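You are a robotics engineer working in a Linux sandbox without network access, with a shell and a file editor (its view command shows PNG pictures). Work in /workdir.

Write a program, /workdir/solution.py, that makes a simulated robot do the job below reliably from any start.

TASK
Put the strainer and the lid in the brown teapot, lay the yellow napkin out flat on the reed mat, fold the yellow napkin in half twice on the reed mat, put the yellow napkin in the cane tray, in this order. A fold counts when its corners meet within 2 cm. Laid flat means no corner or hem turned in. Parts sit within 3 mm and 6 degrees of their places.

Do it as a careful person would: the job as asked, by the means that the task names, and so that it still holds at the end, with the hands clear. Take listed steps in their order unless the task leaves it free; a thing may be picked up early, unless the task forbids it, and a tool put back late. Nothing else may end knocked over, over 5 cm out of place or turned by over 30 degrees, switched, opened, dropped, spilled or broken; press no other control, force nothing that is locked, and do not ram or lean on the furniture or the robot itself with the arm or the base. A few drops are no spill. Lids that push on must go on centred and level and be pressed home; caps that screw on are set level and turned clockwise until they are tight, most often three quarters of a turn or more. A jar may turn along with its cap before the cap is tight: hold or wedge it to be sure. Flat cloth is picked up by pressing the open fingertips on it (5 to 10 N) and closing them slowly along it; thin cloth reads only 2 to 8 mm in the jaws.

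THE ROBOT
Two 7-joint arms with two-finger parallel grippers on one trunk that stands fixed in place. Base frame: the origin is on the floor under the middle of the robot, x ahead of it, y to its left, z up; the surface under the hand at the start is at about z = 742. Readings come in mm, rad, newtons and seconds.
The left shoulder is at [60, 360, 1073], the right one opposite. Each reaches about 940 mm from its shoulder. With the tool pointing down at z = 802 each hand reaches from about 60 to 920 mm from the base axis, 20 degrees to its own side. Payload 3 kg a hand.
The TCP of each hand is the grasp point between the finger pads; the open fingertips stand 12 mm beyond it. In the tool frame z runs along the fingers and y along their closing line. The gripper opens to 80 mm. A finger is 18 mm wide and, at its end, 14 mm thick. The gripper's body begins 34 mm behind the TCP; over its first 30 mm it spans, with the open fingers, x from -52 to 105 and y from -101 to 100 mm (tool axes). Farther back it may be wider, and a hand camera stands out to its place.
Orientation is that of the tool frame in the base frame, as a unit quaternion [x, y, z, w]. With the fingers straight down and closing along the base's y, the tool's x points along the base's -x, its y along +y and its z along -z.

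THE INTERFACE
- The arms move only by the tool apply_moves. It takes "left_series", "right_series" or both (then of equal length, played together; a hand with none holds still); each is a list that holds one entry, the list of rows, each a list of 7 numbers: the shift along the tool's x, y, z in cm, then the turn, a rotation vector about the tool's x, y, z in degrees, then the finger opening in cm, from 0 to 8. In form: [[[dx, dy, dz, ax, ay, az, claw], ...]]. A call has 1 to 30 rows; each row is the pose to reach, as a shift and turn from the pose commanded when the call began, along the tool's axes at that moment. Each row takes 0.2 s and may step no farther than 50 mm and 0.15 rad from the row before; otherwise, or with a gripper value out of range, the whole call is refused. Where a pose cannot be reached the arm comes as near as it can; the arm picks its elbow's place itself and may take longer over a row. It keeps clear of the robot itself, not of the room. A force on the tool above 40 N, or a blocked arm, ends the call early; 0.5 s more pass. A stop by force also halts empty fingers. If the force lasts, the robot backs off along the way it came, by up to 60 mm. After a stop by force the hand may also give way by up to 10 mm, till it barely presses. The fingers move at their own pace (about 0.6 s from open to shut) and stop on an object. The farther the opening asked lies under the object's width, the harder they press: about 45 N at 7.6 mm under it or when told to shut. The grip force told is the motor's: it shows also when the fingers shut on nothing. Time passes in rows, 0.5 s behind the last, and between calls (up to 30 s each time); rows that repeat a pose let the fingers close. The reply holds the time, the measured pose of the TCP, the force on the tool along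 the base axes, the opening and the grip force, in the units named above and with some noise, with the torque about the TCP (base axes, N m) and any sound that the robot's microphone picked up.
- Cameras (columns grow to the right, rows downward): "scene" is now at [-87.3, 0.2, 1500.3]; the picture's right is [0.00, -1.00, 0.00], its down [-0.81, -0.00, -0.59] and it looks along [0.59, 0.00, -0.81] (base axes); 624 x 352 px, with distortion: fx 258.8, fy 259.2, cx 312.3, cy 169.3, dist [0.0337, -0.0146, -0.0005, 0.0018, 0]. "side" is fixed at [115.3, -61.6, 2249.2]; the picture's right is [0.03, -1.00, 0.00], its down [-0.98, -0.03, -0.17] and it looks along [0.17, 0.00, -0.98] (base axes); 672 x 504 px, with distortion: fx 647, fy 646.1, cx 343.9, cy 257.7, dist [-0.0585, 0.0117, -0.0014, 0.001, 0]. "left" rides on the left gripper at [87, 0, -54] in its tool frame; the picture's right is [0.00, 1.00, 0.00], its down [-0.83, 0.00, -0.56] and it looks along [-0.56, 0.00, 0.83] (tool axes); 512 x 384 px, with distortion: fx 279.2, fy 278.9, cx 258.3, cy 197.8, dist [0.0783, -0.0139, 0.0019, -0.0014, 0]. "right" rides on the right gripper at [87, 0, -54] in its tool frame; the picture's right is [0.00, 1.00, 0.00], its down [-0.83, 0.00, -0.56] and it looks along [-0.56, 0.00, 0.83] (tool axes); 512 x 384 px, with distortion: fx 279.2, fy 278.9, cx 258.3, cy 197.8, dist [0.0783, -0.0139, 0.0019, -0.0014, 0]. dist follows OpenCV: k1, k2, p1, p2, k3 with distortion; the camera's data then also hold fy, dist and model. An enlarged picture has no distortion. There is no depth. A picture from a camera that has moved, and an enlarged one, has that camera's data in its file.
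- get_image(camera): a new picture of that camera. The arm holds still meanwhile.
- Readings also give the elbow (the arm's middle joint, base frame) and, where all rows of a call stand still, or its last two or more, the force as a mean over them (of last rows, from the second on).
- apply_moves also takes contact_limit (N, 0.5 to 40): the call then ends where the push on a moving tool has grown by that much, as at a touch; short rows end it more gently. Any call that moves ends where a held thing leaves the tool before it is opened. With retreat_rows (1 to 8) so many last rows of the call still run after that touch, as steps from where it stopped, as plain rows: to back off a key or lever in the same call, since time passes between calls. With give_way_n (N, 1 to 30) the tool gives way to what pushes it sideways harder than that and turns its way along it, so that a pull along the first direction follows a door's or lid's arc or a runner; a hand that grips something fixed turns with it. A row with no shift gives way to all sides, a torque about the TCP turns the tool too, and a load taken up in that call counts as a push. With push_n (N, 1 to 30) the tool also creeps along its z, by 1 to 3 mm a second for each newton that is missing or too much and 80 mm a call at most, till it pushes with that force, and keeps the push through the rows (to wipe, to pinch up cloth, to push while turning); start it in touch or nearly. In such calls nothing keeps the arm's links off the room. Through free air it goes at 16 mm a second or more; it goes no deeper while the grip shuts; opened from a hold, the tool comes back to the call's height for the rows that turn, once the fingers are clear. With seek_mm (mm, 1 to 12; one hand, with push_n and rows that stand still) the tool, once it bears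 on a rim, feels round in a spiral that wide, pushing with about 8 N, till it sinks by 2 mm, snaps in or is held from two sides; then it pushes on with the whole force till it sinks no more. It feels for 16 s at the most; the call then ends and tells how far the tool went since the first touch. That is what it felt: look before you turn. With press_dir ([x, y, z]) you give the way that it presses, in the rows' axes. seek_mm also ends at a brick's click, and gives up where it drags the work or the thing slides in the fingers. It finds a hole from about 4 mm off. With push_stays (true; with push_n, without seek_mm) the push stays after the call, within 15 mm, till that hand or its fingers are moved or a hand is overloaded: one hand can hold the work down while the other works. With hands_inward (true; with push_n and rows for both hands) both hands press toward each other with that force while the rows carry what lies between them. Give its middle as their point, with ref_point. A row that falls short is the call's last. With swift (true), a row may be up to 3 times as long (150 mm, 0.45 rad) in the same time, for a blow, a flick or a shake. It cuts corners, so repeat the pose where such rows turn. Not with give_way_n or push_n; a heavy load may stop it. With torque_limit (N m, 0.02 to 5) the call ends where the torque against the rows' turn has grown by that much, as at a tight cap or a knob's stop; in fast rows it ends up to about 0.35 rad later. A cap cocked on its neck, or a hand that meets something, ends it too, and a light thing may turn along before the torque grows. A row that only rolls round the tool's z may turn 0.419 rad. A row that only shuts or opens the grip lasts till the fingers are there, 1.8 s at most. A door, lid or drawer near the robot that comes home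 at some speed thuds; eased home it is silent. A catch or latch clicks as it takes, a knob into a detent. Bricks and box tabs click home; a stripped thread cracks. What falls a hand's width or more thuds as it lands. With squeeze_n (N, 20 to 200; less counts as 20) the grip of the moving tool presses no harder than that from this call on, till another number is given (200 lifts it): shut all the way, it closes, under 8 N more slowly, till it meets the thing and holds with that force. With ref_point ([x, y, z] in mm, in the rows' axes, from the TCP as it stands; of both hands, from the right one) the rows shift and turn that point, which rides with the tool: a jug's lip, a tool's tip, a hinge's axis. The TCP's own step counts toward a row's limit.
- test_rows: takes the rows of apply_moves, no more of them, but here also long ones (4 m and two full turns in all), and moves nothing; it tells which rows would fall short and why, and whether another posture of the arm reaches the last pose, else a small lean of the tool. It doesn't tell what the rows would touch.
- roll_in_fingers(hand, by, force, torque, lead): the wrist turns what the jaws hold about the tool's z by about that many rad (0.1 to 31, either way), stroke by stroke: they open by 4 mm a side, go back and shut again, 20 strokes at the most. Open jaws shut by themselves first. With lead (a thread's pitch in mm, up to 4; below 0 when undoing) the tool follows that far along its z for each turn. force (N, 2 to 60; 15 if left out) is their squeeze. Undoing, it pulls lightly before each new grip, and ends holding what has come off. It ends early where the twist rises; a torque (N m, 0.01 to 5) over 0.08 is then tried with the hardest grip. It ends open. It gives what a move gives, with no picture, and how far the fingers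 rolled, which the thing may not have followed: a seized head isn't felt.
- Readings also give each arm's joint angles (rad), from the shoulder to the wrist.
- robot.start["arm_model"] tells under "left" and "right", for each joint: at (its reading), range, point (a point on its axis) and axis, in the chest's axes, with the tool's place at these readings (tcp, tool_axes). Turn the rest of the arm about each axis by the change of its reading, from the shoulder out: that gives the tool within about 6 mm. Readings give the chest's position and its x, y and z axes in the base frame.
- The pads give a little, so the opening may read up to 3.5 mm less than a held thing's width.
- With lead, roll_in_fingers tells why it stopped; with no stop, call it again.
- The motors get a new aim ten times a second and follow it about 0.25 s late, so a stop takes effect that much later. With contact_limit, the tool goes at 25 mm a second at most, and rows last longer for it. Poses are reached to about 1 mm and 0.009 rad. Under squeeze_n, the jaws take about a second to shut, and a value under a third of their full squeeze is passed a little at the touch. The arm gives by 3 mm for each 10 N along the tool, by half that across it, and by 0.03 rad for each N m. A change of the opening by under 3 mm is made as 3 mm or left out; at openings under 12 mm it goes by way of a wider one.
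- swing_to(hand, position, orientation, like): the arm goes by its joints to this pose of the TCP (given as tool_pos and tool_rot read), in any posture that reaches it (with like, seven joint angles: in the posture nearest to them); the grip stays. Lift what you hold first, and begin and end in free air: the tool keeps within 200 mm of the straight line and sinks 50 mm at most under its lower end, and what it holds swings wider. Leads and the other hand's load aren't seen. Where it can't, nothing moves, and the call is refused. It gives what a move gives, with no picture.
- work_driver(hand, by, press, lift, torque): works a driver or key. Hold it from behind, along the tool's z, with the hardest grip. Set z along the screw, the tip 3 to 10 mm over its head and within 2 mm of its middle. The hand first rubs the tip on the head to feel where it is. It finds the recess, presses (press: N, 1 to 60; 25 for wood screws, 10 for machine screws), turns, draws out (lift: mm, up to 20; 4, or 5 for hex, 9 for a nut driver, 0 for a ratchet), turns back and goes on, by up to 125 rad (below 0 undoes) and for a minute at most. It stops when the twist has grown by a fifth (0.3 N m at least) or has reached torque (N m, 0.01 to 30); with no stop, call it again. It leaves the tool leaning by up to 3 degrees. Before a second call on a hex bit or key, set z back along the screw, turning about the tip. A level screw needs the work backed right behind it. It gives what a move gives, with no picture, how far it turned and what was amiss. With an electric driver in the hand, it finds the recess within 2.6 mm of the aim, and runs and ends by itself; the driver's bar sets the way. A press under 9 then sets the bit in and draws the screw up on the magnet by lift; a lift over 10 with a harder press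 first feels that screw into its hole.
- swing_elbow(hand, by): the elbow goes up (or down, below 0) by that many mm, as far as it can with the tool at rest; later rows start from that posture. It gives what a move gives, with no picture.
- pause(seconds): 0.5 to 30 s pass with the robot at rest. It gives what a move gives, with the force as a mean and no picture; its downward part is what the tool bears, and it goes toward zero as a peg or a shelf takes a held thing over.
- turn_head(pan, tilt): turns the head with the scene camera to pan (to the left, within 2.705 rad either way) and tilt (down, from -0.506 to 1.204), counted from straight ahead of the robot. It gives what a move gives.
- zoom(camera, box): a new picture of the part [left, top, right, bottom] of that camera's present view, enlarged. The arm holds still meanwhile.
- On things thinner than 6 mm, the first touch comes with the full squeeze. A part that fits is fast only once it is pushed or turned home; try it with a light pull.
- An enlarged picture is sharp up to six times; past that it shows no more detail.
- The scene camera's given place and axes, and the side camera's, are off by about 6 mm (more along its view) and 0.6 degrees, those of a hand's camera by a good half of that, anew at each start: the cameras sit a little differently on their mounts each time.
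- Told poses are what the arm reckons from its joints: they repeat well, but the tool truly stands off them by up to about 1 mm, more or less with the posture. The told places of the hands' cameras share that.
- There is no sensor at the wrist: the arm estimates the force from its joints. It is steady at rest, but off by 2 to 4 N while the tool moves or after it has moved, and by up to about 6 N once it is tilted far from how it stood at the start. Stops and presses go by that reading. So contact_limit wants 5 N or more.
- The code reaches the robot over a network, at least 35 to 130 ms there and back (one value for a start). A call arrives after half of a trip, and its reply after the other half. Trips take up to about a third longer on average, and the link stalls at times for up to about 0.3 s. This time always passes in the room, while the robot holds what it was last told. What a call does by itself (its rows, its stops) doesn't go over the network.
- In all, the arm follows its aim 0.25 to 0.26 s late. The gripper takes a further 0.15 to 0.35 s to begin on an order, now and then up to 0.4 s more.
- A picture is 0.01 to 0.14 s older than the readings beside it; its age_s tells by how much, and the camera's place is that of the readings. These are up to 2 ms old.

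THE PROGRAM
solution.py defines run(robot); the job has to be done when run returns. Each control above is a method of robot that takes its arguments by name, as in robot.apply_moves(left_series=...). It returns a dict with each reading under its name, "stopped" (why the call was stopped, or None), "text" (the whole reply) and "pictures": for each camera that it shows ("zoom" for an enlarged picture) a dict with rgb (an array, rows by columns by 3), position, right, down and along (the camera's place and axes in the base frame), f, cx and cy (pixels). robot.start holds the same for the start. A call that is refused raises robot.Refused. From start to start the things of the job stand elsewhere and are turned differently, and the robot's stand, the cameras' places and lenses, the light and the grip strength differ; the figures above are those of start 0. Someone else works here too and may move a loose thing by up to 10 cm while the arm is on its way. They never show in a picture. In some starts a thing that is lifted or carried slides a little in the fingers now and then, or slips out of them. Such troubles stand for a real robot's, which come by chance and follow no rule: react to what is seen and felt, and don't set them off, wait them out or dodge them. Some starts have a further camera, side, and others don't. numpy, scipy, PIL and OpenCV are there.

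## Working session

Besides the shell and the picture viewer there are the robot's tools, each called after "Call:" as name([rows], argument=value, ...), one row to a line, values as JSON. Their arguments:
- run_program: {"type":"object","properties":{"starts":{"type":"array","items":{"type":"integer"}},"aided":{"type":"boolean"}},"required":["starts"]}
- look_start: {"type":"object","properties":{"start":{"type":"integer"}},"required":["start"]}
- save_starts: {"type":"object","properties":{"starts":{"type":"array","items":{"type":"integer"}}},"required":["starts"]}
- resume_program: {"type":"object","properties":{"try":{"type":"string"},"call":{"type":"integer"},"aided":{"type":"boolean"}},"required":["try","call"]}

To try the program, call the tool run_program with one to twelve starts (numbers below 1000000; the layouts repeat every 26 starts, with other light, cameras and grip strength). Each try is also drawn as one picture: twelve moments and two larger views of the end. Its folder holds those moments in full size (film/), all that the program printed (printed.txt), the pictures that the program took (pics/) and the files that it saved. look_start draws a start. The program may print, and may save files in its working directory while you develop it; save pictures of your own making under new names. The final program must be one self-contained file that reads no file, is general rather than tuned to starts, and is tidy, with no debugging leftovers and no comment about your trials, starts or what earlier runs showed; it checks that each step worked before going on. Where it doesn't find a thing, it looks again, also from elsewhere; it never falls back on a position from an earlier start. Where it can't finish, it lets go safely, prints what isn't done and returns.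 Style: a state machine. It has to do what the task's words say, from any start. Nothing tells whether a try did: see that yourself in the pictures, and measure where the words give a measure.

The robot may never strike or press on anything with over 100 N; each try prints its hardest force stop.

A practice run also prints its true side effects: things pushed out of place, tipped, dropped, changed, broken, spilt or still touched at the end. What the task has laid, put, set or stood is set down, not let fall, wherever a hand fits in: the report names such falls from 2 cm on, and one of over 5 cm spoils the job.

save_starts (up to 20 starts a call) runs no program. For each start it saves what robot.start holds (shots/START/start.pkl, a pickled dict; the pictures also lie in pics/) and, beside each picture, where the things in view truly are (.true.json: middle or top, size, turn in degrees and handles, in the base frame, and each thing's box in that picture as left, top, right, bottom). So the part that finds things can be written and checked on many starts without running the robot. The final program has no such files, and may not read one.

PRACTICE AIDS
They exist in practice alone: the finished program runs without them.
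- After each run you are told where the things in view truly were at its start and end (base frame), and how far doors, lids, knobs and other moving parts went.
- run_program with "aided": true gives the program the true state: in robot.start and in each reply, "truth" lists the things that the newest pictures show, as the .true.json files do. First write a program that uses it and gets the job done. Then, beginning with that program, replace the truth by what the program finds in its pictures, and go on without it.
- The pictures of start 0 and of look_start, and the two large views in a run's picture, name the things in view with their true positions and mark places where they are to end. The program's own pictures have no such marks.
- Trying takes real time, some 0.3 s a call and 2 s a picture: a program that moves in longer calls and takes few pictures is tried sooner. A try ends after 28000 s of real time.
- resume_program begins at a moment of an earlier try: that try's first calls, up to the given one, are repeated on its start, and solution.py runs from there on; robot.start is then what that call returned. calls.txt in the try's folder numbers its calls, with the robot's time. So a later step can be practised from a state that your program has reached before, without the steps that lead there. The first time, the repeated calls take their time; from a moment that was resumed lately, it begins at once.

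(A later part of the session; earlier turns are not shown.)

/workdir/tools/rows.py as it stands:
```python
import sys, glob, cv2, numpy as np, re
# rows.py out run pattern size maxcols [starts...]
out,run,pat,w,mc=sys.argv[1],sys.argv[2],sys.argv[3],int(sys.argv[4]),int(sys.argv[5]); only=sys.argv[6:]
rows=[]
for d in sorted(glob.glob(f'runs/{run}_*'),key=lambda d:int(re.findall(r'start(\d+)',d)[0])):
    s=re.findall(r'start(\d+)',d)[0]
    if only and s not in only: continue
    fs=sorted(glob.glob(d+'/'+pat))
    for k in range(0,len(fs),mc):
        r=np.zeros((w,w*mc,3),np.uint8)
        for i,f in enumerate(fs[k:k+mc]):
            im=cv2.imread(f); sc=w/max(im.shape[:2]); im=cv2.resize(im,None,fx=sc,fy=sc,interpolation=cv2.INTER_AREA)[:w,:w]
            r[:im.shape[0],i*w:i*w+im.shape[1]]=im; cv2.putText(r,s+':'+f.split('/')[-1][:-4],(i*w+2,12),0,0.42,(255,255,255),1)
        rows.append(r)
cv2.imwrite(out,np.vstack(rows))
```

Call:
run_program(starts=[0,2,5,11,14,15,25,12], aided=true)

```text
start 0: the program ran to its end; ended at 140 s after 73 calls; force stops 1, the hardest at 46 N; side effects: none; picture: runs/016_start0/film.png
truly, at the start (base frame, mm): teapot strainer middle [595.0, 253.0, 768.0], turned -26.0 degrees; brown teapot lid middle [694.0, 322.0, 756.0], turned -24.0 degrees; yellow napkin middle [403.0, 375.0, 759.0], its own corners [[319.0, 367.0, 741.0], [335.0, 291.0, 741.0], [491.0, 331.0, 741.0], [369.0, 393.0, 760.0]], 21% lying open; reed mat top [465.0, -20.0, 742.0], turned 0.0 degrees; tea tray top [447.0, -370.0, 745.0], turned -90.0 degrees; brown teapot middle [570.0, -370.0, 785.0], turned -90.0 degrees; cane tray middle [447.0, -370.0, 751.0], turned -90.0 degrees
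truly, at the end (base frame, mm): teapot strainer middle [673.0, -244.0, 768.0], turned -18.0 degrees; brown teapot lid middle [692.0, 316.0, 756.0], turned -26.0 degrees; yellow napkin middle [403.0, 375.0, 759.0], its own corners [[319.0, 367.0, 741.0], [335.0, 291.0, 741.0], [491.0, 331.0, 741.0], [369.0, 393.0, 760.0]], 21% lying open; reed mat top [465.0, -20.0, 742.0], turned 0.0 degrees; tea tray top [446.0, -388.0, 745.0], turned -93.0 degrees; brown teapot middle [553.0, -451.0, 785.0], turned -83.0 degrees; cane tray middle [446.0, -388.0, 751.0], turned -93.0 degrees

start 2: the program ran to its end; ended at 129 s after 72 calls; force stops 1, the hardest at 40 N; side effects: tea pot tipped; tea pot on the floor; picture: runs/016_start2/film.png
truly, at the start (base frame, mm): teapot strainer middle [825.0, 313.0, 768.0], turned -67.0 degrees; brown teapot lid middle [873.0, 181.0, 756.0], turned 48.0 degrees; yellow napkin middle [636.0, 244.0, 759.0], its own corners [[555.0, 237.0, 741.0], [596.0, 149.0, 741.0], [758.0, 221.0, 741.0], [583.0, 259.0, 760.0]], 23% lying open; reed mat top [715.0, -120.0, 742.0], turned 0.0 degrees; tea tray top [697.0, -470.0, 745.0], turned -90.0 degrees; small oil dish middle [762.0, 950.0, 751.0], turned -90.0 degrees
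truly, at the end (base frame, mm): teapot strainer middle [651.0, 39.0, 770.0], turned -65.0 degrees; brown teapot lid middle [598.0, -3.0, 758.0], turned 49.0 degrees; yellow napkin middle [636.0, 244.0, 759.0], its own corners [[555.0, 237.0, 741.0], [596.0, 149.0, 741.0], [758.0, 221.0, 741.0], [583.0, 259.0, 760.0]], 23% lying open; reed mat top [715.0, -120.0, 742.0], turned 0.0 degrees; tea tray top [697.0, -470.0, 745.0], turned -90.0 degrees

start 5: the program ran to its end; ended at 140 s after 71 calls; force stops 3, the hardest at 54 N; side effects: none; picture: runs/016_start5/film.png
truly, at the start (base frame, mm): teapot strainer middle [739.0, 324.0, 768.0], turned 4.0 degrees; brown teapot lid middle [672.0, 449.0, 756.0], turned 21.0 degrees; yellow napkin middle [452.0, 451.0, 761.0], its own corners [[372.0, 447.0, 749.0], [439.0, 372.0, 741.0], [556.0, 428.0, 741.0], [403.0, 488.0, 764.0]], 21% lying open; reed mat top [515.0, 80.0, 742.0], turned 0.0 degrees; tea tray top [497.0, -270.0, 745.0], turned -90.0 degrees; brown teapot middle [620.0, -270.0, 785.0], turned -90.0 degrees; cane tray middle [497.0, -270.0, 751.0], turned -90.0 degrees
truly, at the end (base frame, mm): teapot strainer middle [531.0, -42.0, 770.0], turned 29.0 degrees; brown teapot lid middle [533.0, -45.0, 813.0], turned 42.0 degrees; yellow napkin middle [452.0, 451.0, 761.0], its own corners [[372.0, 447.0, 749.0], [439.0, 372.0, 741.0], [556.0, 428.0, 741.0], [403.0, 488.0, 764.0]], 21% lying open; reed mat top [515.0, 80.0, 742.0], turned 0.0 degrees; tea tray top [497.0, -270.0, 745.0], turned -90.0 degrees; brown teapot middle [609.0, 12.0, 782.0], turned -100.0 degrees; cane tray middle [497.0, -270.0, 751.0], turned -90.0 degrees

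start 11: the program ran to its end; ended at 136 s after 72 calls; force stops 1, the hardest at 40 N; side effects: none; picture: runs/016_start11/film.png
truly, at the start (base frame, mm): teapot strainer middle [730.0, 142.0, 768.0], turned -138.0 degrees; brown teapot lid middle [897.0, 165.0, 756.0], turned -134.0 degrees; yellow napkin middle [552.0, 264.0, 760.0], its own corners [[460.0, 298.0, 741.0], [471.0, 221.0, 741.0], [663.0, 229.0, 741.0], [519.0, 305.0, 763.0]], 23% lying open; reed mat top [615.0, -120.0, 742.0], turned 0.0 degrees; tea tray top [597.0, -470.0, 745.0], turned -90.0 degrees; cane tray middle [597.0, -470.0, 751.0], turned -90.0 degrees; brown teapot middle [720.0, -470.0, 785.0], turned -90.0 degrees
truly, at the end (base frame, mm): teapot strainer middle [683.0, 4.0, 770.0], turned -154.0 degrees; brown teapot lid middle [570.0, -13.0, 758.0], turned -139.0 degrees; yellow napkin middle [552.0, 264.0, 760.0], its own corners [[460.0, 298.0, 741.0], [471.0, 221.0, 741.0], [663.0, 229.0, 741.0], [519.0, 305.0, 763.0]], 23% lying open; reed mat top [615.0, -120.0, 742.0], turned 0.0 degrees; tea tray top [597.0, -470.0, 745.0], turned -90.0 degrees; brown teapot middle [593.0, 31.0, 794.0], turned -92.0 degrees

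start 14: the program ran to its end; ended at 137 s after 72 calls; force stops 0; side effects: tea basket is still touched; tea basket does not stay where it was left; picture: runs/016_start14/film.png
truly, at the start (base frame, mm): teapot strainer middle [752.0, 294.0, 768.0], turned -12.0 degrees; brown teapot lid middle [891.0, 312.0, 756.0], turned -159.0 degrees; yellow napkin middle [546.0, 314.0, 760.0], its own corners [[459.0, 313.0, 741.0], [513.0, 248.0, 741.0], [636.0, 261.0, 748.0], [536.0, 359.0, 774.0]], 22% lying open; reed mat top [615.0, -20.0, 742.0], turned 0.0 degrees; tea tray top [597.0, -370.0, 745.0], turned -90.0 degrees; cane tray middle [597.0, -370.0, 751.0], turned -90.0 degrees; brown teapot middle [720.0, -370.0, 785.0], turned -90.0 degrees
truly, at the end (base frame, mm): teapot strainer middle [725.0, -364.0, 895.0], turned -4.0 degrees; brown teapot lid middle [491.0, -29.0, 758.0], turned -153.0 degrees; yellow napkin middle [546.0, 314.0, 760.0], its own corners [[459.0, 313.0, 741.0], [513.0, 248.0, 741.0], [636.0, 261.0, 748.0], [536.0, 359.0, 774.0]], 22% lying open; reed mat top [615.0, -20.0, 742.0], turned 0.0 degrees; tea tray top [599.0, -371.0, 745.0], turned -90.0 degrees; brown teapot middle [724.0, -360.0, 785.0], turned -96.0 degrees; cane tray middle [599.0, -371.0, 751.0], turned -90.0 degrees

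start 15: the program ran to its end; ended at 148 s after 73 calls; force stops 0; side effects: tea basket is still touched; picture: runs/016_start15/film.png
truly, at the start (base frame, mm): teapot strainer middle [894.0, 250.0, 768.0], turned -127.0 degrees; brown teapot lid middle [786.0, 396.0, 756.0], turned 27.0 degrees; yellow napkin middle [539.0, 369.0, 760.0], its own corners [[458.0, 358.0, 743.0], [535.0, 302.0, 741.0], [657.0, 359.0, 741.0], [482.0, 436.0, 783.0]], 23% lying open; reed mat top [615.0, 30.0, 742.0], turned 0.0 degrees; tea tray top [597.0, -320.0, 745.0], turned -90.0 degrees; cane tray middle [597.0, -320.0, 751.0], turned -90.0 degrees; brown teapot middle [720.0, -320.0, 785.0], turned -90.0 degrees
truly, at the end (base frame, mm): teapot strainer middle [721.0, -313.0, 897.0], turned -127.0 degrees; brown teapot lid middle [751.0, 342.0, 756.0], turned 5.0 degrees; yellow napkin middle [539.0, 369.0, 760.0], its own corners [[458.0, 358.0, 743.0], [535.0, 302.0, 741.0], [657.0, 359.0, 741.0], [482.0, 436.0, 783.0]], 23% lying open; reed mat top [615.0, 30.0, 742.0], turned 0.0 degrees; tea tray top [597.0, -320.0, 745.0], turned -90.0 degrees; brown teapot middle [724.0, -314.0, 785.0], turned -96.0 degrees; cane tray middle [597.0, -320.0, 751.0], turned -90.0 degrees

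start 25: the program ran to its end; ended at 133 s after 72 calls; force stops 0; side effects: none; picture: runs/016_start25/film.png
truly, at the start (base frame, mm): teapot strainer middle [794.0, 28.0, 768.0], turned -100.0 degrees; brown teapot lid middle [895.0, 57.0, 756.0], turned 172.0 degrees; yellow napkin middle [602.0, 105.0, 759.0], its own corners [[505.0, 102.0, 741.0], [543.0, 33.0, 741.0], [682.0, 47.0, 742.0], [584.0, 124.0, 776.0]], 23% lying open; reed mat top [665.0, -270.0, 742.0], turned 0.0 degrees; tea tray top [647.0, -620.0, 745.0], turned -90.0 degrees; cane tray middle [647.0, -620.0, 751.0], turned -90.0 degrees
truly, at the end (base frame, mm): teapot strainer middle [778.0, -624.0, 808.0], turned -102.0 degrees; brown teapot lid middle [777.0, -624.0, 846.0], turned 175.0 degrees; yellow napkin middle [602.0, 105.0, 759.0], its own corners [[505.0, 102.0, 741.0], [543.0, 33.0, 741.0], [682.0, 47.0, 742.0], [584.0, 124.0, 776.0]], 23% lying open; reed mat top [665.0, -270.0, 742.0], turned 0.0 degrees; tea tray top [651.0, -621.0, 745.0], turned -90.0 degrees; brown teapot middle [780.0, -622.0, 785.0], turned -103.0 degrees; cane tray middle [651.0, -621.0, 751.0], turned -90.0 degrees; small oil dish middle [712.0, 800.0, 751.0], turned -90.0 degrees

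start 12: the program ran to its end; ended at 160 s after 72 calls; force stops 1, the hardest at 40 N; side effects: tea pot is still touched; picture: runs/016_start12/film.png
truly, at the start (base frame, mm): teapot strainer middle [683.0, 409.0, 768.0], turned 153.0 degrees; brown teapot lid middle [635.0, 519.0, 756.0], turned 27.0 degrees; yellow napkin middle [462.0, 452.0, 760.0], its own corners [[375.0, 452.0, 741.0], [428.0, 376.0, 741.0], [565.0, 411.0, 745.0], [427.0, 477.0, 774.0]], 20% lying open; reed mat top [565.0, 80.0, 742.0], turned 0.0 degrees; tea tray top [547.0, -270.0, 745.0], turned -90.0 degrees; brown teapot middle [670.0, -270.0, 785.0], turned -90.0 degrees; cane tray middle [547.0, -270.0, 751.0], turned -90.0 degrees
truly, at the end (base frame, mm): teapot strainer middle [652.0, 287.0, 770.0], turned 151.0 degrees; brown teapot lid middle [578.0, -1.0, 758.0], turned 27.0 degrees; yellow napkin middle [462.0, 452.0, 760.0], its own corners [[375.0, 452.0, 741.0], [428.0, 376.0, 741.0], [565.0, 411.0, 745.0], [427.0, 477.0, 774.0]], 20% lying open; reed mat top [565.0, 80.0, 742.0], turned 0.0 degrees; tea tray top [547.0, -270.0, 745.0], turned -90.0 degrees; brown teapot middle [579.0, 1.0, 899.0], turned -92.0 degrees; cane tray middle [547.0, -270.0, 751.0], turned -90.0 degrees
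```

```bash
cd /workdir; for s in 14 25; do echo == $s; cut -c1-330 runs/016_start$s/log.txt | head -34; done; python tools/rows.py /tmp/m.png 016 'snap*.png' 200 10 14 25 0
```

```text
== 14
[7 9s 14]    TEXT ['left hand out of reach, approached as far as the arm can: row 1 (row 1: the arm is stretched; short by 5.0 mm and 0.14 rad)']
[8 9s 15] calib left True False
[13 22s 31] calib right True True
[18 28s 41] teapot strainer [752. 294.] tilt 0
[22 32s 47] at True L [753.4 292.9 798.7] F[ 1.6 -0.1  0.6] o80.0 g0.0
[23 34s 50] shut L [753.4 292.9 798.6] F[ 1.5 -0.1 -0.1] o58.0 g22.2
[23 34s 50] [([752.0, 293.0, 769.0], 0, [740.0, 797.0])]
[25 35s 53] [([749.0, 288.0, 782.0], 0, [753.0, 810.0])]
[26 38s 59] [([578.0, 0.0, 778.0], 0, [749.0, 807.0])]
[27 40s 62]    STOP apply_moves stopped in row 3 (left hand): the force on the tool changed by as much as was asked; the commanded pose now lies on the row's line, as far along as th
[27 40s 62] put L [579.8   0.3 800.6] F[ 0.9 -0.4  0.1] o58.0 g22.2
[27 40s 62] dz -0.39999999999997726 [([578.0, 0.0, 771.0], 0, [742.0, 799.0])]
[28 42s 65] [([578.0, 0.0, 770.0], 0, [742.0, 799.0])]
[32 50s 77] shut R [576.1  -0.9 799. ] F[-1.7  1.2  0. ] o57.6 g22.8
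[40 55s 93] off [0 4] [([721.0, -365.0, 861.0], 0, [832.0, 889.0]), ([720.0, -370.0, 785.0], 0, [745.0, 825.0])]
[41 58s 100]    STOP apply_moves stopped in row 7 (right hand): the force on the tool changed by as much as was asked; the commanded pose now lies on the row's line, as far along as t
[41 58s 100] touch R [ 718.5 -366.1  838.3] F[-1.2  2.   0.4] o57.6 g23.1
[41 58s 100] sunk 45.700000000000045 [([721.0, -366.0, 810.0], 0, [781.0, 838.0]), ([720.0, -365.0, 785.0], 0, [745.0, 825.0])]
[42 75s 151] t: 75.1 | left_tool_pos: [559.4, 469.6, 960.8] | left_tool_rot: [0.26, 0.966, 0.001, -0.001] | left_ft_force: [1.0, 0.5, 0.6] | left_mean force: [0.44, 0.32, 0.64] | left_ft_torque: [0.04, 0.07, -0.07] | left_opening: 80.0 | left_grasp_force: 0.0 | left_joint angles: [-0.065, 0.044, -0.15, 2.325, 0.005, 0.775, -0.74
[42 75s 151] seek R [ 724.6 -367.3  838.1] F[0.2 6.7 6.2] o57.6 g23.6
[42 75s 151] sunk 45.89999999999998 [([727.0, -367.0, 809.0], 0, [781.0, 838.0]), ([726.0, -365.0, 785.0], 0, [745.0, 825.0])]
[45 78s 157] END [([726.0, -366.0, 808.0], 0, [780.0, 837.0]), ([726.0, -365.0, 785.0], 0, [745.0, 825.0])]
[45 78s 157] brown teapot lid [891. 312.] tilt 14
[49 84s 166] at True L [889.1 310.4 773.9] F[0.7 0.4 1.2] o43.0 g0.1
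[50 87s 168] shut L [889.2 311.3 773.6] F[0.8 0.3 0.7] o17.1 g22.3
[50 87s 168] [([891.0, 311.0, 757.0], 0, [740.0, 773.0])]
[52 88s 173] [([888.0, 306.0, 770.0], 0, [753.0, 787.0])]
[53 92s 179] [([580.0, -1.0, 766.0], 0, [749.0, 783.0])]
[54 93s 181]    STOP apply_moves stopped in row 3 (left hand): the force on the tool changed by as much as was asked; the commanded pose now lies on the row's line, as far along as th
[54 93s 181] put L [577.8  -0.8 775.5] F[ 0.1  0.2 -0.2] o17.1 g22.0
[54 93s 181] dz 0.3692392622284615 [([580.0, -1.0, 759.0], 0, [742.0, 775.0])]
[55 96s 184] [([580.0, -1.0, 758.0], 0, [742.0, 775.0])]
[59 104s 195] shut R [581.2  -3.3 772.7] F[-1.8  0.9  1. ] o0.0 g0.0
[67 110s 206] off [0 4] [([491.0, -29.0, 758.0], 0, [742.0, 775.0]), ([726.0, -365.0, 785.0], 0, [745.0, 825.0])]
== 25
[5 7s 14]    TEXT ['left hand out of reach, approached as far as the arm can: row 16 (row 16: the arm is stretched; short by 32.0 mm and 0.017 rad)']
[7 8s 17]    TEXT ['left hand out of reach, approached as far as the arm can: row 1 (row 1: the arm is stretched; short by 7.0 mm and 0.105 rad)']
[8 8s 19] calib left False False
[13 19s 35] calib right False True
[18 26s 46] teapot strainer [794.  28.] tilt 4
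[22 33s 58] at True L [792.3  27.3 798.8] F[ 1.9 -0.7 -1. ] o80.0 g0.1
[23 35s 61] shut L [793.3  27.5 798.6] F[ 2.3 -0.2 -1. ] o57.6 g24.5
[23 35s 61] [([795.0, 27.0, 769.0], 0, [740.0, 797.0])]
[25 36s 64] [([789.0, 24.0, 782.0], 0, [753.0, 811.0])]
[26 38s 69] [([579.0, -120.0, 780.0], 0, [751.0, 808.0])]
[27 40s 72]    STOP apply_moves stopped in row 3 (left hand): the force on the tool changed by as much as was asked; the commanded pose now lies on the row's line, as far along as th
[27 40s 72] put L [ 578.  -119.8  800.4] F[1.1 0.  1.1] o57.6 g24.9
[27 40s 72] dz -0.5853843015589746 [([579.0, -120.0, 771.0], 0, [742.0, 799.0])]
[28 42s 75] [([579.0, -120.0, 770.0], 0, [742.0, 799.0])]
[32 51s 86] shut R [ 579.2 -121.6  800.3] F[0.8 0.  1.4] o57.4 g25.0
[40 56s 104] off [2.5 0. ] [([773.0, -621.0, 861.0], 0, [832.0, 889.0]), ([770.0, -620.0, 785.0], 0, [745.0, 825.0])]
[41 60s 110]    STOP apply_moves stopped in row 7 (right hand): the force on the tool changed by as much as was asked; the commanded pose now lies on the row's line, as far along as t
[41 60s 110] touch R [ 772.2 -621.6  838.1] F[1.2 1.  1.6] o57.4 g25.1
[41 60s 110] sunk 45.89999999999998 [([772.0, -621.0, 809.0], 0, [780.0, 837.0]), ([772.0, -620.0, 785.0], 0, [745.0, 825.0])]
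[42 77s 164] t: 76.8 | left_tool_pos: [558.9, 471.0, 958.2] | left_tool_rot: [0.258, 0.966, -0.002, 0.0] | left_ft_force: [0.0, -0.3, 0.5] | left_mean force: [0.88, 0.12, 0.28] | left_ft_torque: [-0.11, 0.05, 0.16] | left_opening: 79.6 | left_grasp_force: 0.0 | left_joint angles: [-0.251, 0.049, 0.031, 2.325, 0.002, 0.77, -0.742
[42 77s 164] seek R [ 778.4 -622.5  838.2] F[-0.8  5.9  9.6] o57.4 g25.0
[42 77s 164] sunk 45.799999999999955 [([779.0, -622.0, 809.0], 0, [780.0, 837.0]), ([777.0, -619.0, 785.0], 0, [745.0, 825.0])]
[45 79s 170] END [([778.0, -622.0, 808.0], 0, [780.0, 837.0]), ([777.0, -619.0, 785.0], 0, [745.0, 825.0])]
[45 79s 170] brown teapot lid [895.  57.] tilt 40
[49 87s 182] at True L [893.8  58.2 773.3] F[ 0.1  1.3 -0.6] o43.6 g0.1
[50 89s 185] shut L [893.9  58.4 773.2] F[ 0.1  1.7 -0.3] o17.0 g22.0
[50 89s 185] [([895.0, 58.0, 757.0], 0, [740.0, 773.0])]
[52 90s 188] [([890.0, 55.0, 770.0], 0, [754.0, 787.0])]
[53 93s 194] [([581.0, -120.0, 768.0], 0, [751.0, 784.0])]
[54 95s 197]    STOP apply_moves stopped in row 3 (left hand): the force on the tool changed by as much as was asked; the commanded pose now lies on the row's line, as far along as th
[54 95s 197] put L [ 579.5 -119.4  775.1] F[0.1 0.7 3.1] o17.0 g22.3
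[54 95s 197] dz -0.8334615405789236 [([581.0, -120.0, 759.0], 0, [742.0, 775.0])]
[55 97s 200] [([580.0, -120.0, 758.0], 0, [742.0, 775.0])]
[59 106s 213] shut R [ 579.3 -122.5  770.5] F[-1.1 -0.1  8.5] o17.2 g21.8
```

View /tmp/m.png

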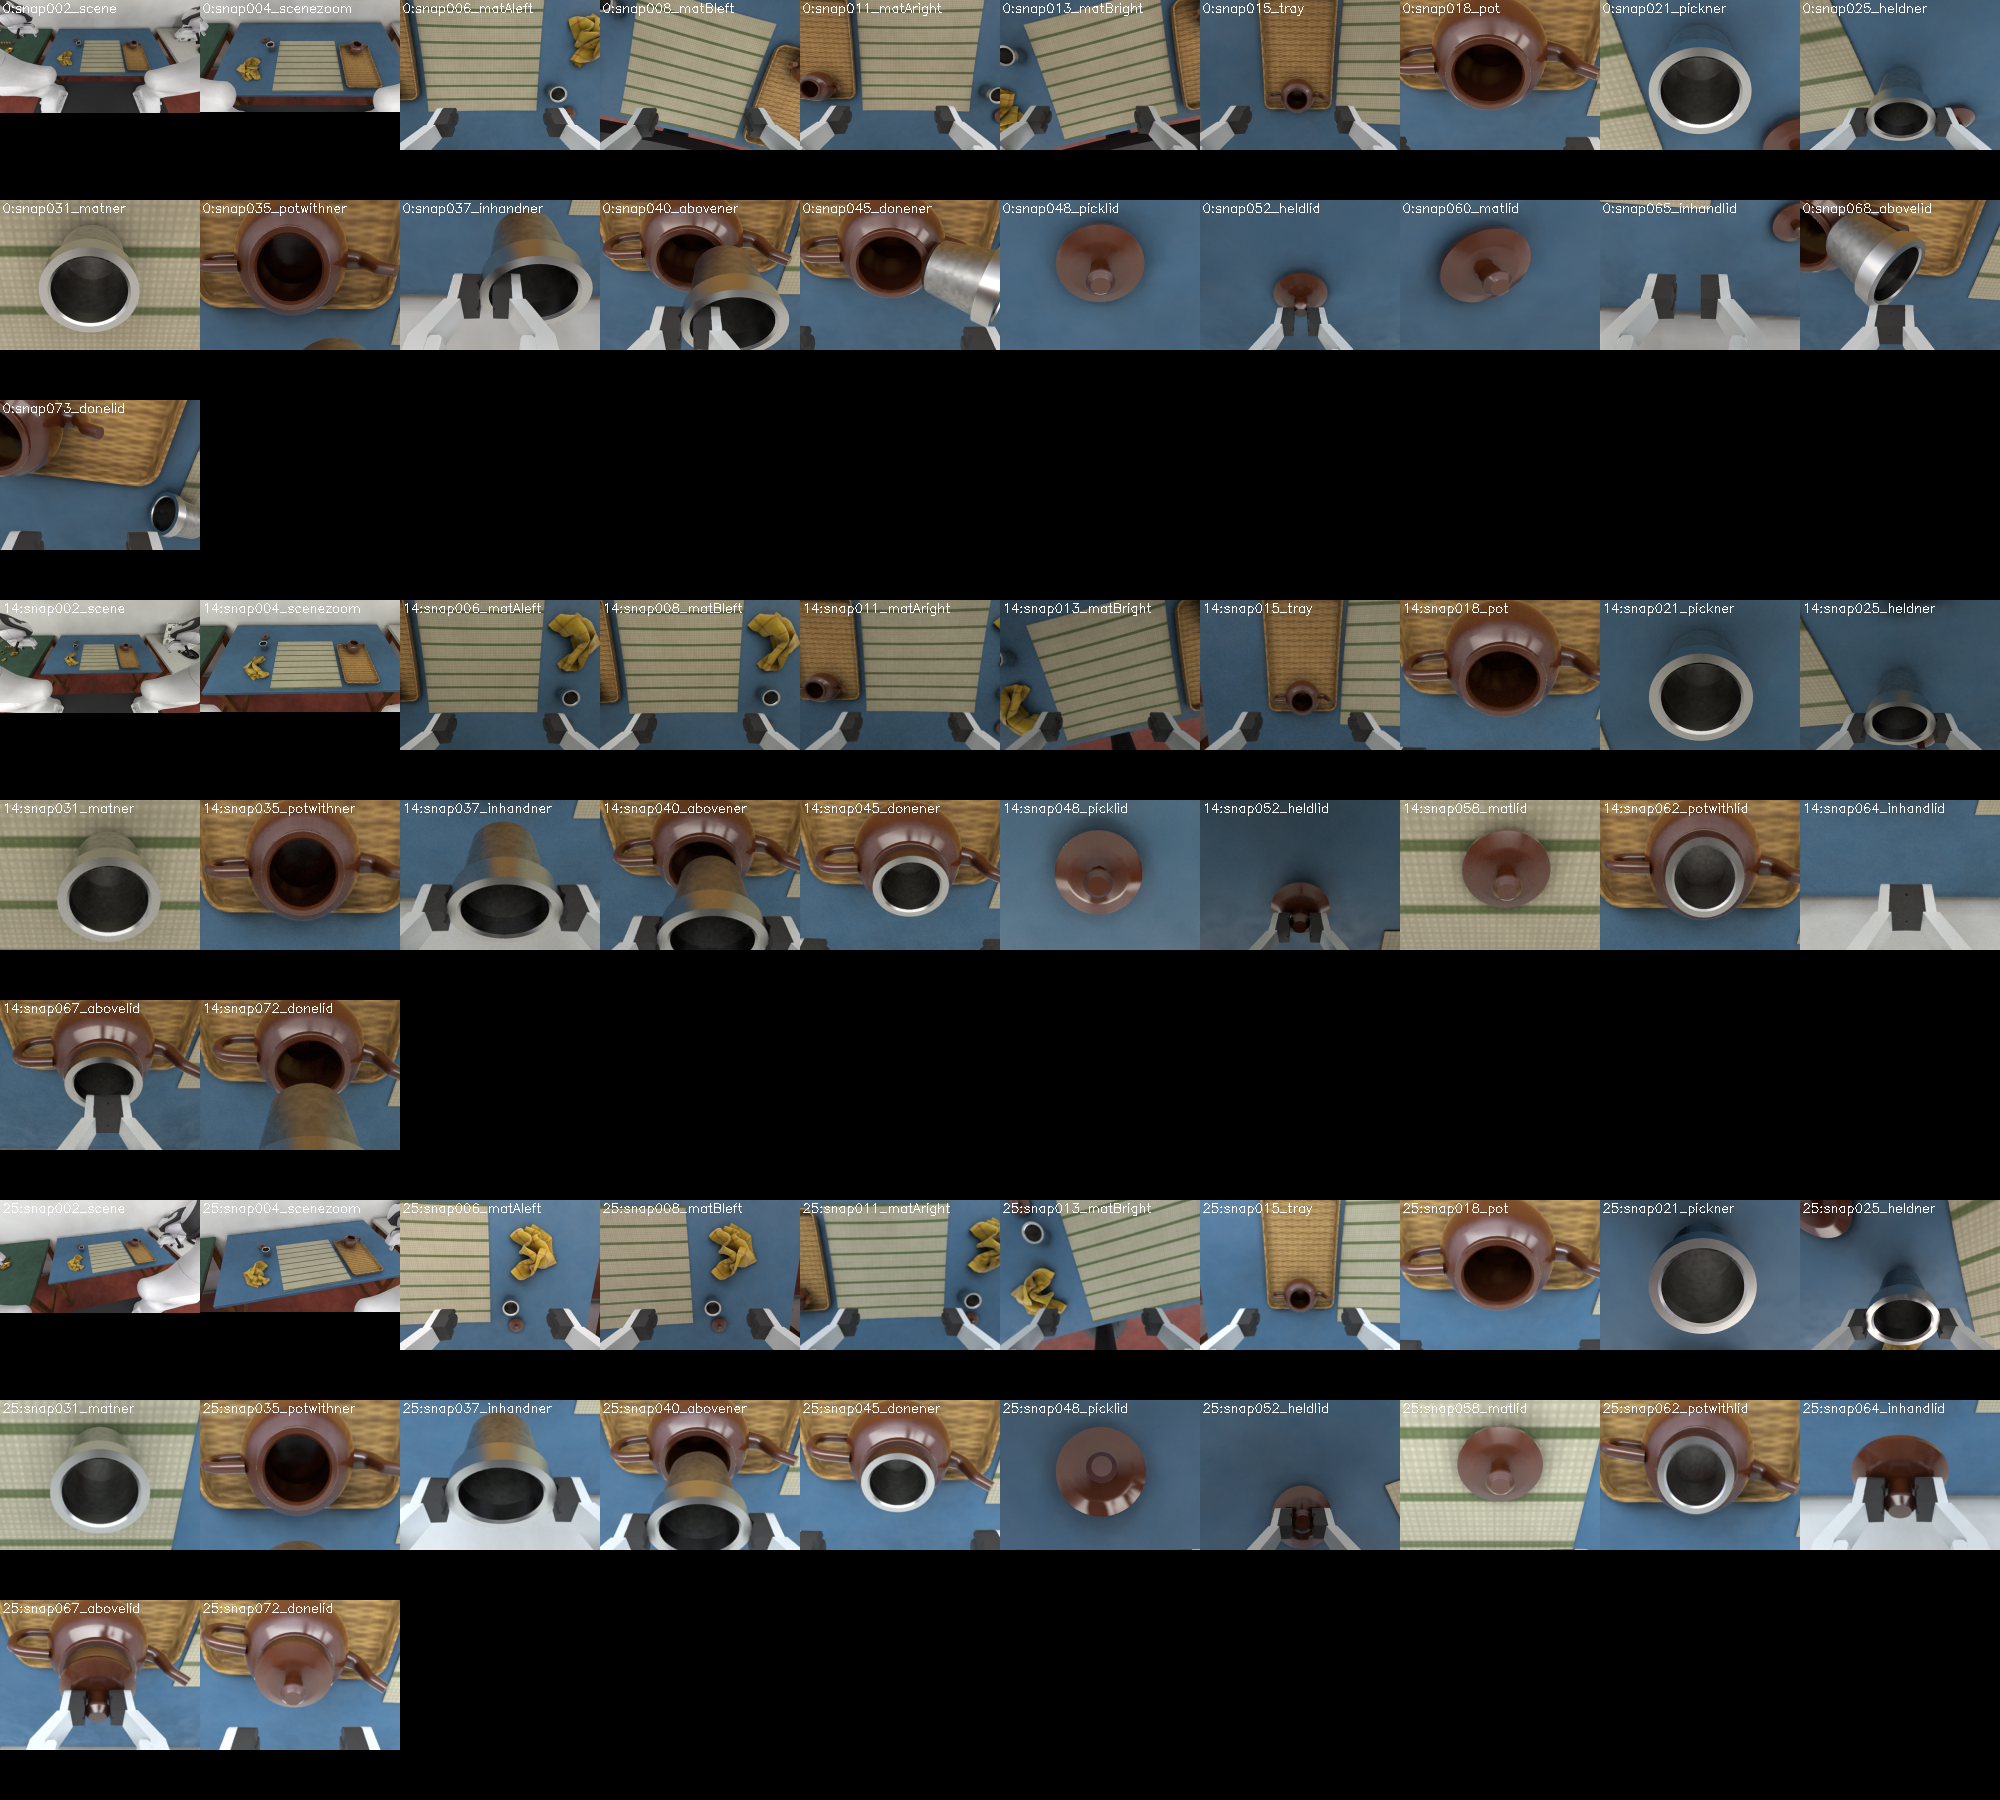

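```bash
cd /workdir; for s in 0 2 5 11 15 12; do echo == $s; grep -vE 'left_tool|calib|END|seek' runs/016_start$s/log.txt | cut -c1-170 | grep -E 'tilt|shut|STOP.*limit|off|sunk' | head -13; done
```

```text
== 0
[18 31s 51] teapot strainer [595. 253.] tilt 0
[23 38s 60] shut L [594.7 253.6 799. ] F[ 1.2 -3.4 -0.8] o57.8 g22.4
[32 56s 89] shut R [577.8   0.2 800.8] F[-1.1  0.7  0.1] o7.0 g26.7
[40 60s 106] off [0 0] [([569.0, -344.0, 860.0], 0, [831.0, 888.0]), ([570.0, -370.0, 785.0], 0, [745.0, 825.0])]
[41 62s 108] sunk 0.2999999999999545 [([569.0, -344.0, 854.0], 1, [825.0, 883.0]), ([570.0, -370.0, 785.0], 0, [745.0, 825.0])]
[42 79s 150] sunk 2.3999999999999773 [([573.0, -345.0, 854.0], 3, [824.0, 884.0]), ([570.0, -370.0, 785.0], 0, [745.0, 825.0])]
[45 82s 158] brown teapot lid [694. 322.] tilt 0
[50 89s 168] shut L [692.4 321.6 771.3] F[ 1.4 -2.7 -0.2] o16.8 g21.9
[61 117s 203] shut R [658.1 178.8 897.7] F[-0.1  1.4 -0.1] o44.0 g0.1
[68 123s 214] off [0 0] [([692.0, 316.0, 756.0], 0, [740.0, 773.0]), ([553.0, -447.0, 785.0], 0, [745.0, 825.0])]
[69 124s 216]    STOP apply_moves stopped in row 1 (right hand): the force on the tool passed its limit at 46 N (the readings are from after the stop); the commanded pose
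[69 124s 216] sunk -21.700000000000045 [([692.0, 316.0, 756.0], 0, [740.0, 773.0]), ([553.0, -447.0, 785.0], 0, [745.0, 825.0])]
[70 137s 230] sunk 57.299999999999955 [([692.0, 316.0, 756.0], 0, [740.0, 773.0]), ([553.0, -447.0, 785.0], 0, [745.0, 825.0])]
== 2
[18 28s 48] teapot strainer [825. 313.] tilt 0
[23 34s 58] shut L [826.  311.8 797.8] F[ 1.1 -0.9  0.4] o58.2 g21.7
[32 50s 86] shut R [578.   -1.8 803. ] F[-0.2  1.5 -0.8] o0.0 g17.8
[40 57s 100] off [0 4] [([651.0, 39.0, 770.0], 0, [742.0, 799.0]), ([820.0, -470.0, 785.0], 0, [745.0, 825.0])]
[41 60s 104] sunk 60.89999999999998 [([651.0, 39.0, 770.0], 0, [742.0, 799.0]), ([820.0, -470.0, 785.0], 0, [745.0, 825.0])]
[42 80s 142] sunk 93.29999999999995 [([651.0, 39.0, 770.0], 0, [742.0, 799.0]), ([820.0, -459.0, 785.0], 0, [745.0, 825.0])]
[45 88s 159] brown teapot lid [873. 181.] tilt 14
[50 98s 176] shut L [872.3 181.3 774.5] F[-0.8 -1.2  0.2] o17.2 g21.9
[59 113s 207]    STOP apply_moves stopped in row 3 (right hand): the force on the tool passed its limit at 40 N (the readings are from after the stop); the commanded pose
[59 113s 207] shut R [578.7   0.6 820.7] F[-1.2 -0.2  4.7] o0.0 g0.0
[67 116s 217] off [0 4] [([595.0, -4.0, 758.0], 0, [742.0, 775.0]), ([390.0, 51.0, 609.0], 79, [500.0, 718.0])]
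[68 120s 220] sunk 62.10000000000002 [([595.0, -4.0, 758.0], 0, [742.0, 775.0]), ([390.0, 51.0, 609.0], 79, [500.0, 718.0])]
[69 126s 231] sunk 86.29999999999995 [([598.0, -3.0, 758.0], 0, [742.0, 775.0]), ([390.0, 51.0, 609.0], 79, [500.0, 718.0])]
== 5
[18 35s 53] teapot strainer [739. 324.] tilt 0
[23 42s 64] shut L [739.2 324.2 799.4] F[ 0.9  0.  -0.6] o57.7 g23.5
[32 58s 90] shut R [578.8  -0.1 798.4] F[-1.7  0.3  0.6] o58.1 g24.2
[39 62s 100] off [2.5 0. ] [([579.0, 7.0, 770.0], 0, [742.0, 799.0]), ([620.0, -270.0, 785.0], 0, [745.0, 825.0])]
[40 66s 103] sunk 62.299999999999955 [([579.0, 7.0, 770.0], 0, [742.0, 799.0]), ([620.0, -270.0, 785.0], 0, [745.0, 825.0])]
[41 85s 139] sunk 93.20000000000005 [([579.0, 7.0, 770.0], 0, [742.0, 799.0]), ([623.0, -264.0, 785.0], 0, [745.0, 825.0])]
[44 93s 155] brown teapot lid [672. 449.] tilt 0
[49 100s 168] shut L [672.8 448.1 771.8] F[0.4 0.1 0.3] o17.2 g21.1
[52 105s 180]    STOP apply_moves stopped in row 15 (left hand): the force on the tool passed its limit at 46 N (the readings are from after the stop); the commanded pose
[55 112s 194]    STOP apply_moves stopped in row 16 (right hand): the force on the tool passed its limit at 40 N (the readings are from after the stop); the commanded pos
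[58 113s 198]    STOP apply_moves stopped in row 2 (right hand): the force on the tool passed its limit at 54 N (the readings are from after the stop); the commanded pose
[58 113s 198] shut R [583.5   7.4 876.1] F[ 0.  -0.2  5.7] o0.0 g0.0
[66 117s 209] off [2.5 0. ] [([533.0, -45.0, 813.0], 11, [790.0, 836.0]), ([599.0, 16.0, 782.0], 0, [742.0, 822.0])]
== 11
[18 28s 49] teapot strainer [730. 142.] tilt 0
[23 34s 59] shut L [730.7 142.4 799.2] F[-0.6 -2.2 -2.8] o58.0 g20.2
[32 49s 84] shut R [578.1   0.6 801.5] F[ 0.5  0.3 -0.9] o0.0 g12.2
[40 56s 97] off [-4  3] [([661.0, 3.0, 770.0], 0, [742.0, 799.0]), ([720.0, -470.0, 785.0], 0, [745.0, 825.0])]
[41 59s 100] sunk 62.0 [([661.0, 3.0, 770.0], 0, [742.0, 799.0]), ([720.0, -470.0, 785.0], 0, [745.0, 825.0])]
[42 79s 139] sunk 93.79999999999995 [([661.0, 3.0, 770.0], 0, [742.0, 799.0]), ([718.0, -459.0, 785.0], 0, [745.0, 825.0])]
[45 87s 154] brown teapot lid [897. 165.] tilt 26
[50 96s 171] shut L [896.4 164.7 772.7] F[-1.   0.2 -1.7] o16.9 g20.2
[59 111s 202]    STOP apply_moves stopped in row 3 (right hand): the force on the tool passed its limit at 40 N (the readings are from after the stop); the commanded pose
[59 111s 202] shut R [581.7   0.6 820. ] F[-0.4  0.   2.3] o0.0 g0.0
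[67 114s 211] off [-4  3] [([574.0, -11.0, 758.0], 0, [742.0, 775.0]), ([603.0, 26.0, 795.0], 37, [700.0, 889.0])]
[68 116s 213] sunk 4.0 [([574.0, -11.0, 758.0], 0, [742.0, 775.0]), ([604.0, 26.0, 795.0], 37, [700.0, 889.0])]
[69 133s 240] sunk 6.0 [([570.0, -13.0, 758.0], 0, [742.0, 775.0]), ([602.0, 24.0, 794.0], 33, [704.0, 885.0])]
== 15
[18 27s 40] teapot strainer [894. 250.] tilt 16
[23 36s 52] shut L [892.3 249.8 798.8] F[ 1.1 -0.7  2. ] o57.8 g24.0
[32 53s 78] shut R [579.8  -1.1 803.1] F[ 0.6  0.1 -0.7] o57.6 g23.6
[40 58s 94] off [-4  3] [([717.0, -317.0, 858.0], 0, [829.0, 887.0]), ([720.0, -320.0, 785.0], 0, [745.0, 825.0])]
[41 61s 100] sunk 42.89999999999998 [([717.0, -319.0, 809.0], 0, [780.0, 837.0]), ([717.0, -319.0, 785.0], 0, [745.0, 826.0])]
[42 78s 150] sunk 43.39999999999998 [([723.0, -316.0, 809.0], 0, [780.0, 837.0]), ([721.0, -313.0, 785.0], 0, [745.0, 826.0])]
[45 81s 156] brown teapot lid [786. 396.] tilt 0
[50 88s 165] shut L [785.9 395.8 773.1] F[ 1.1 -1.7  0.5] o16.8 g23.6
[61 118s 206] shut R [693.4 138.6 902.1] F[ 0.7  0.6 -0.3] o43.9 g0.0
[68 122s 215] off [-4  3] [([751.0, 342.0, 756.0], 0, [740.0, 773.0]), ([721.0, -313.0, 785.0], 0, [745.0, 825.0])]
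[69 124s 218] sunk 7.600000000000023 [([751.0, 342.0, 756.0], 0, [740.0, 773.0]), ([721.0, -313.0, 785.0], 0, [745.0, 825.0])]
[70 141s 250] sunk 37.5 [([751.0, 342.0, 756.0], 0, [740.0, 773.0]), ([724.0, -314.0, 785.0], 0, [745.0, 825.0])]
== 12
[18 34s 51] teapot strainer [683. 409.] tilt 0
[23 42s 63] shut L [682.3 409.1 798.9] F[ 2.  -1.   2.2] o57.7 g21.1
[33 68s 99] shut R [636.2 202.8 924.2] F[-0.1  1.2  0.6] o80.1 g0.0
[40 73s 111] off [0 0] [([652.0, 287.0, 770.0], 0, [742.0, 799.0]), ([670.0, -270.0, 785.0], 0, [745.0, 825.0])]
[41 77s 114] sunk 62.10000000000002 [([652.0, 287.0, 770.0], 0, [742.0, 799.0]), ([670.0, -270.0, 785.0], 0, [745.0, 825.0])]
[42 96s 149] sunk 93.60000000000002 [([652.0, 287.0, 770.0], 0, [742.0, 799.0]), ([674.0, -268.0, 785.0], 0, [745.0, 825.0])]
[45 104s 165] brown teapot lid [635. 519.] tilt 0
[50 112s 178] shut L [634.6 518.3 771.8] F[ 1.6 -0.5  0.6] o16.8 g23.2
[59 128s 210]    STOP apply_moves stopped in row 3 (right hand): the force on the tool passed its limit at 40 N (the readings are from after the stop); the commanded pose
[59 128s 210] shut R [580.3  -2.7 820.4] F[-1.3  0.1  0.8] o0.0 g0.0
[67 132s 221] off [0 0] [([578.0, -1.0, 758.0], 0, [742.0, 775.0]), ([580.0, -2.0, 815.0], 0, [775.0, 855.0])]
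[68 134s 224] sunk 27.700000000000045 [([578.0, -1.0, 758.0], 0, [742.0, 775.0]), ([580.0, 2.0, 815.0], 2, [773.0, 857.0])]
[69 153s 259] sunk 36.39999999999998 [([578.0, -1.0, 758.0], 0, [742.0, 775.0]), ([577.0, 8.0, 815.0], 1, [773.0, 856.0])]
```

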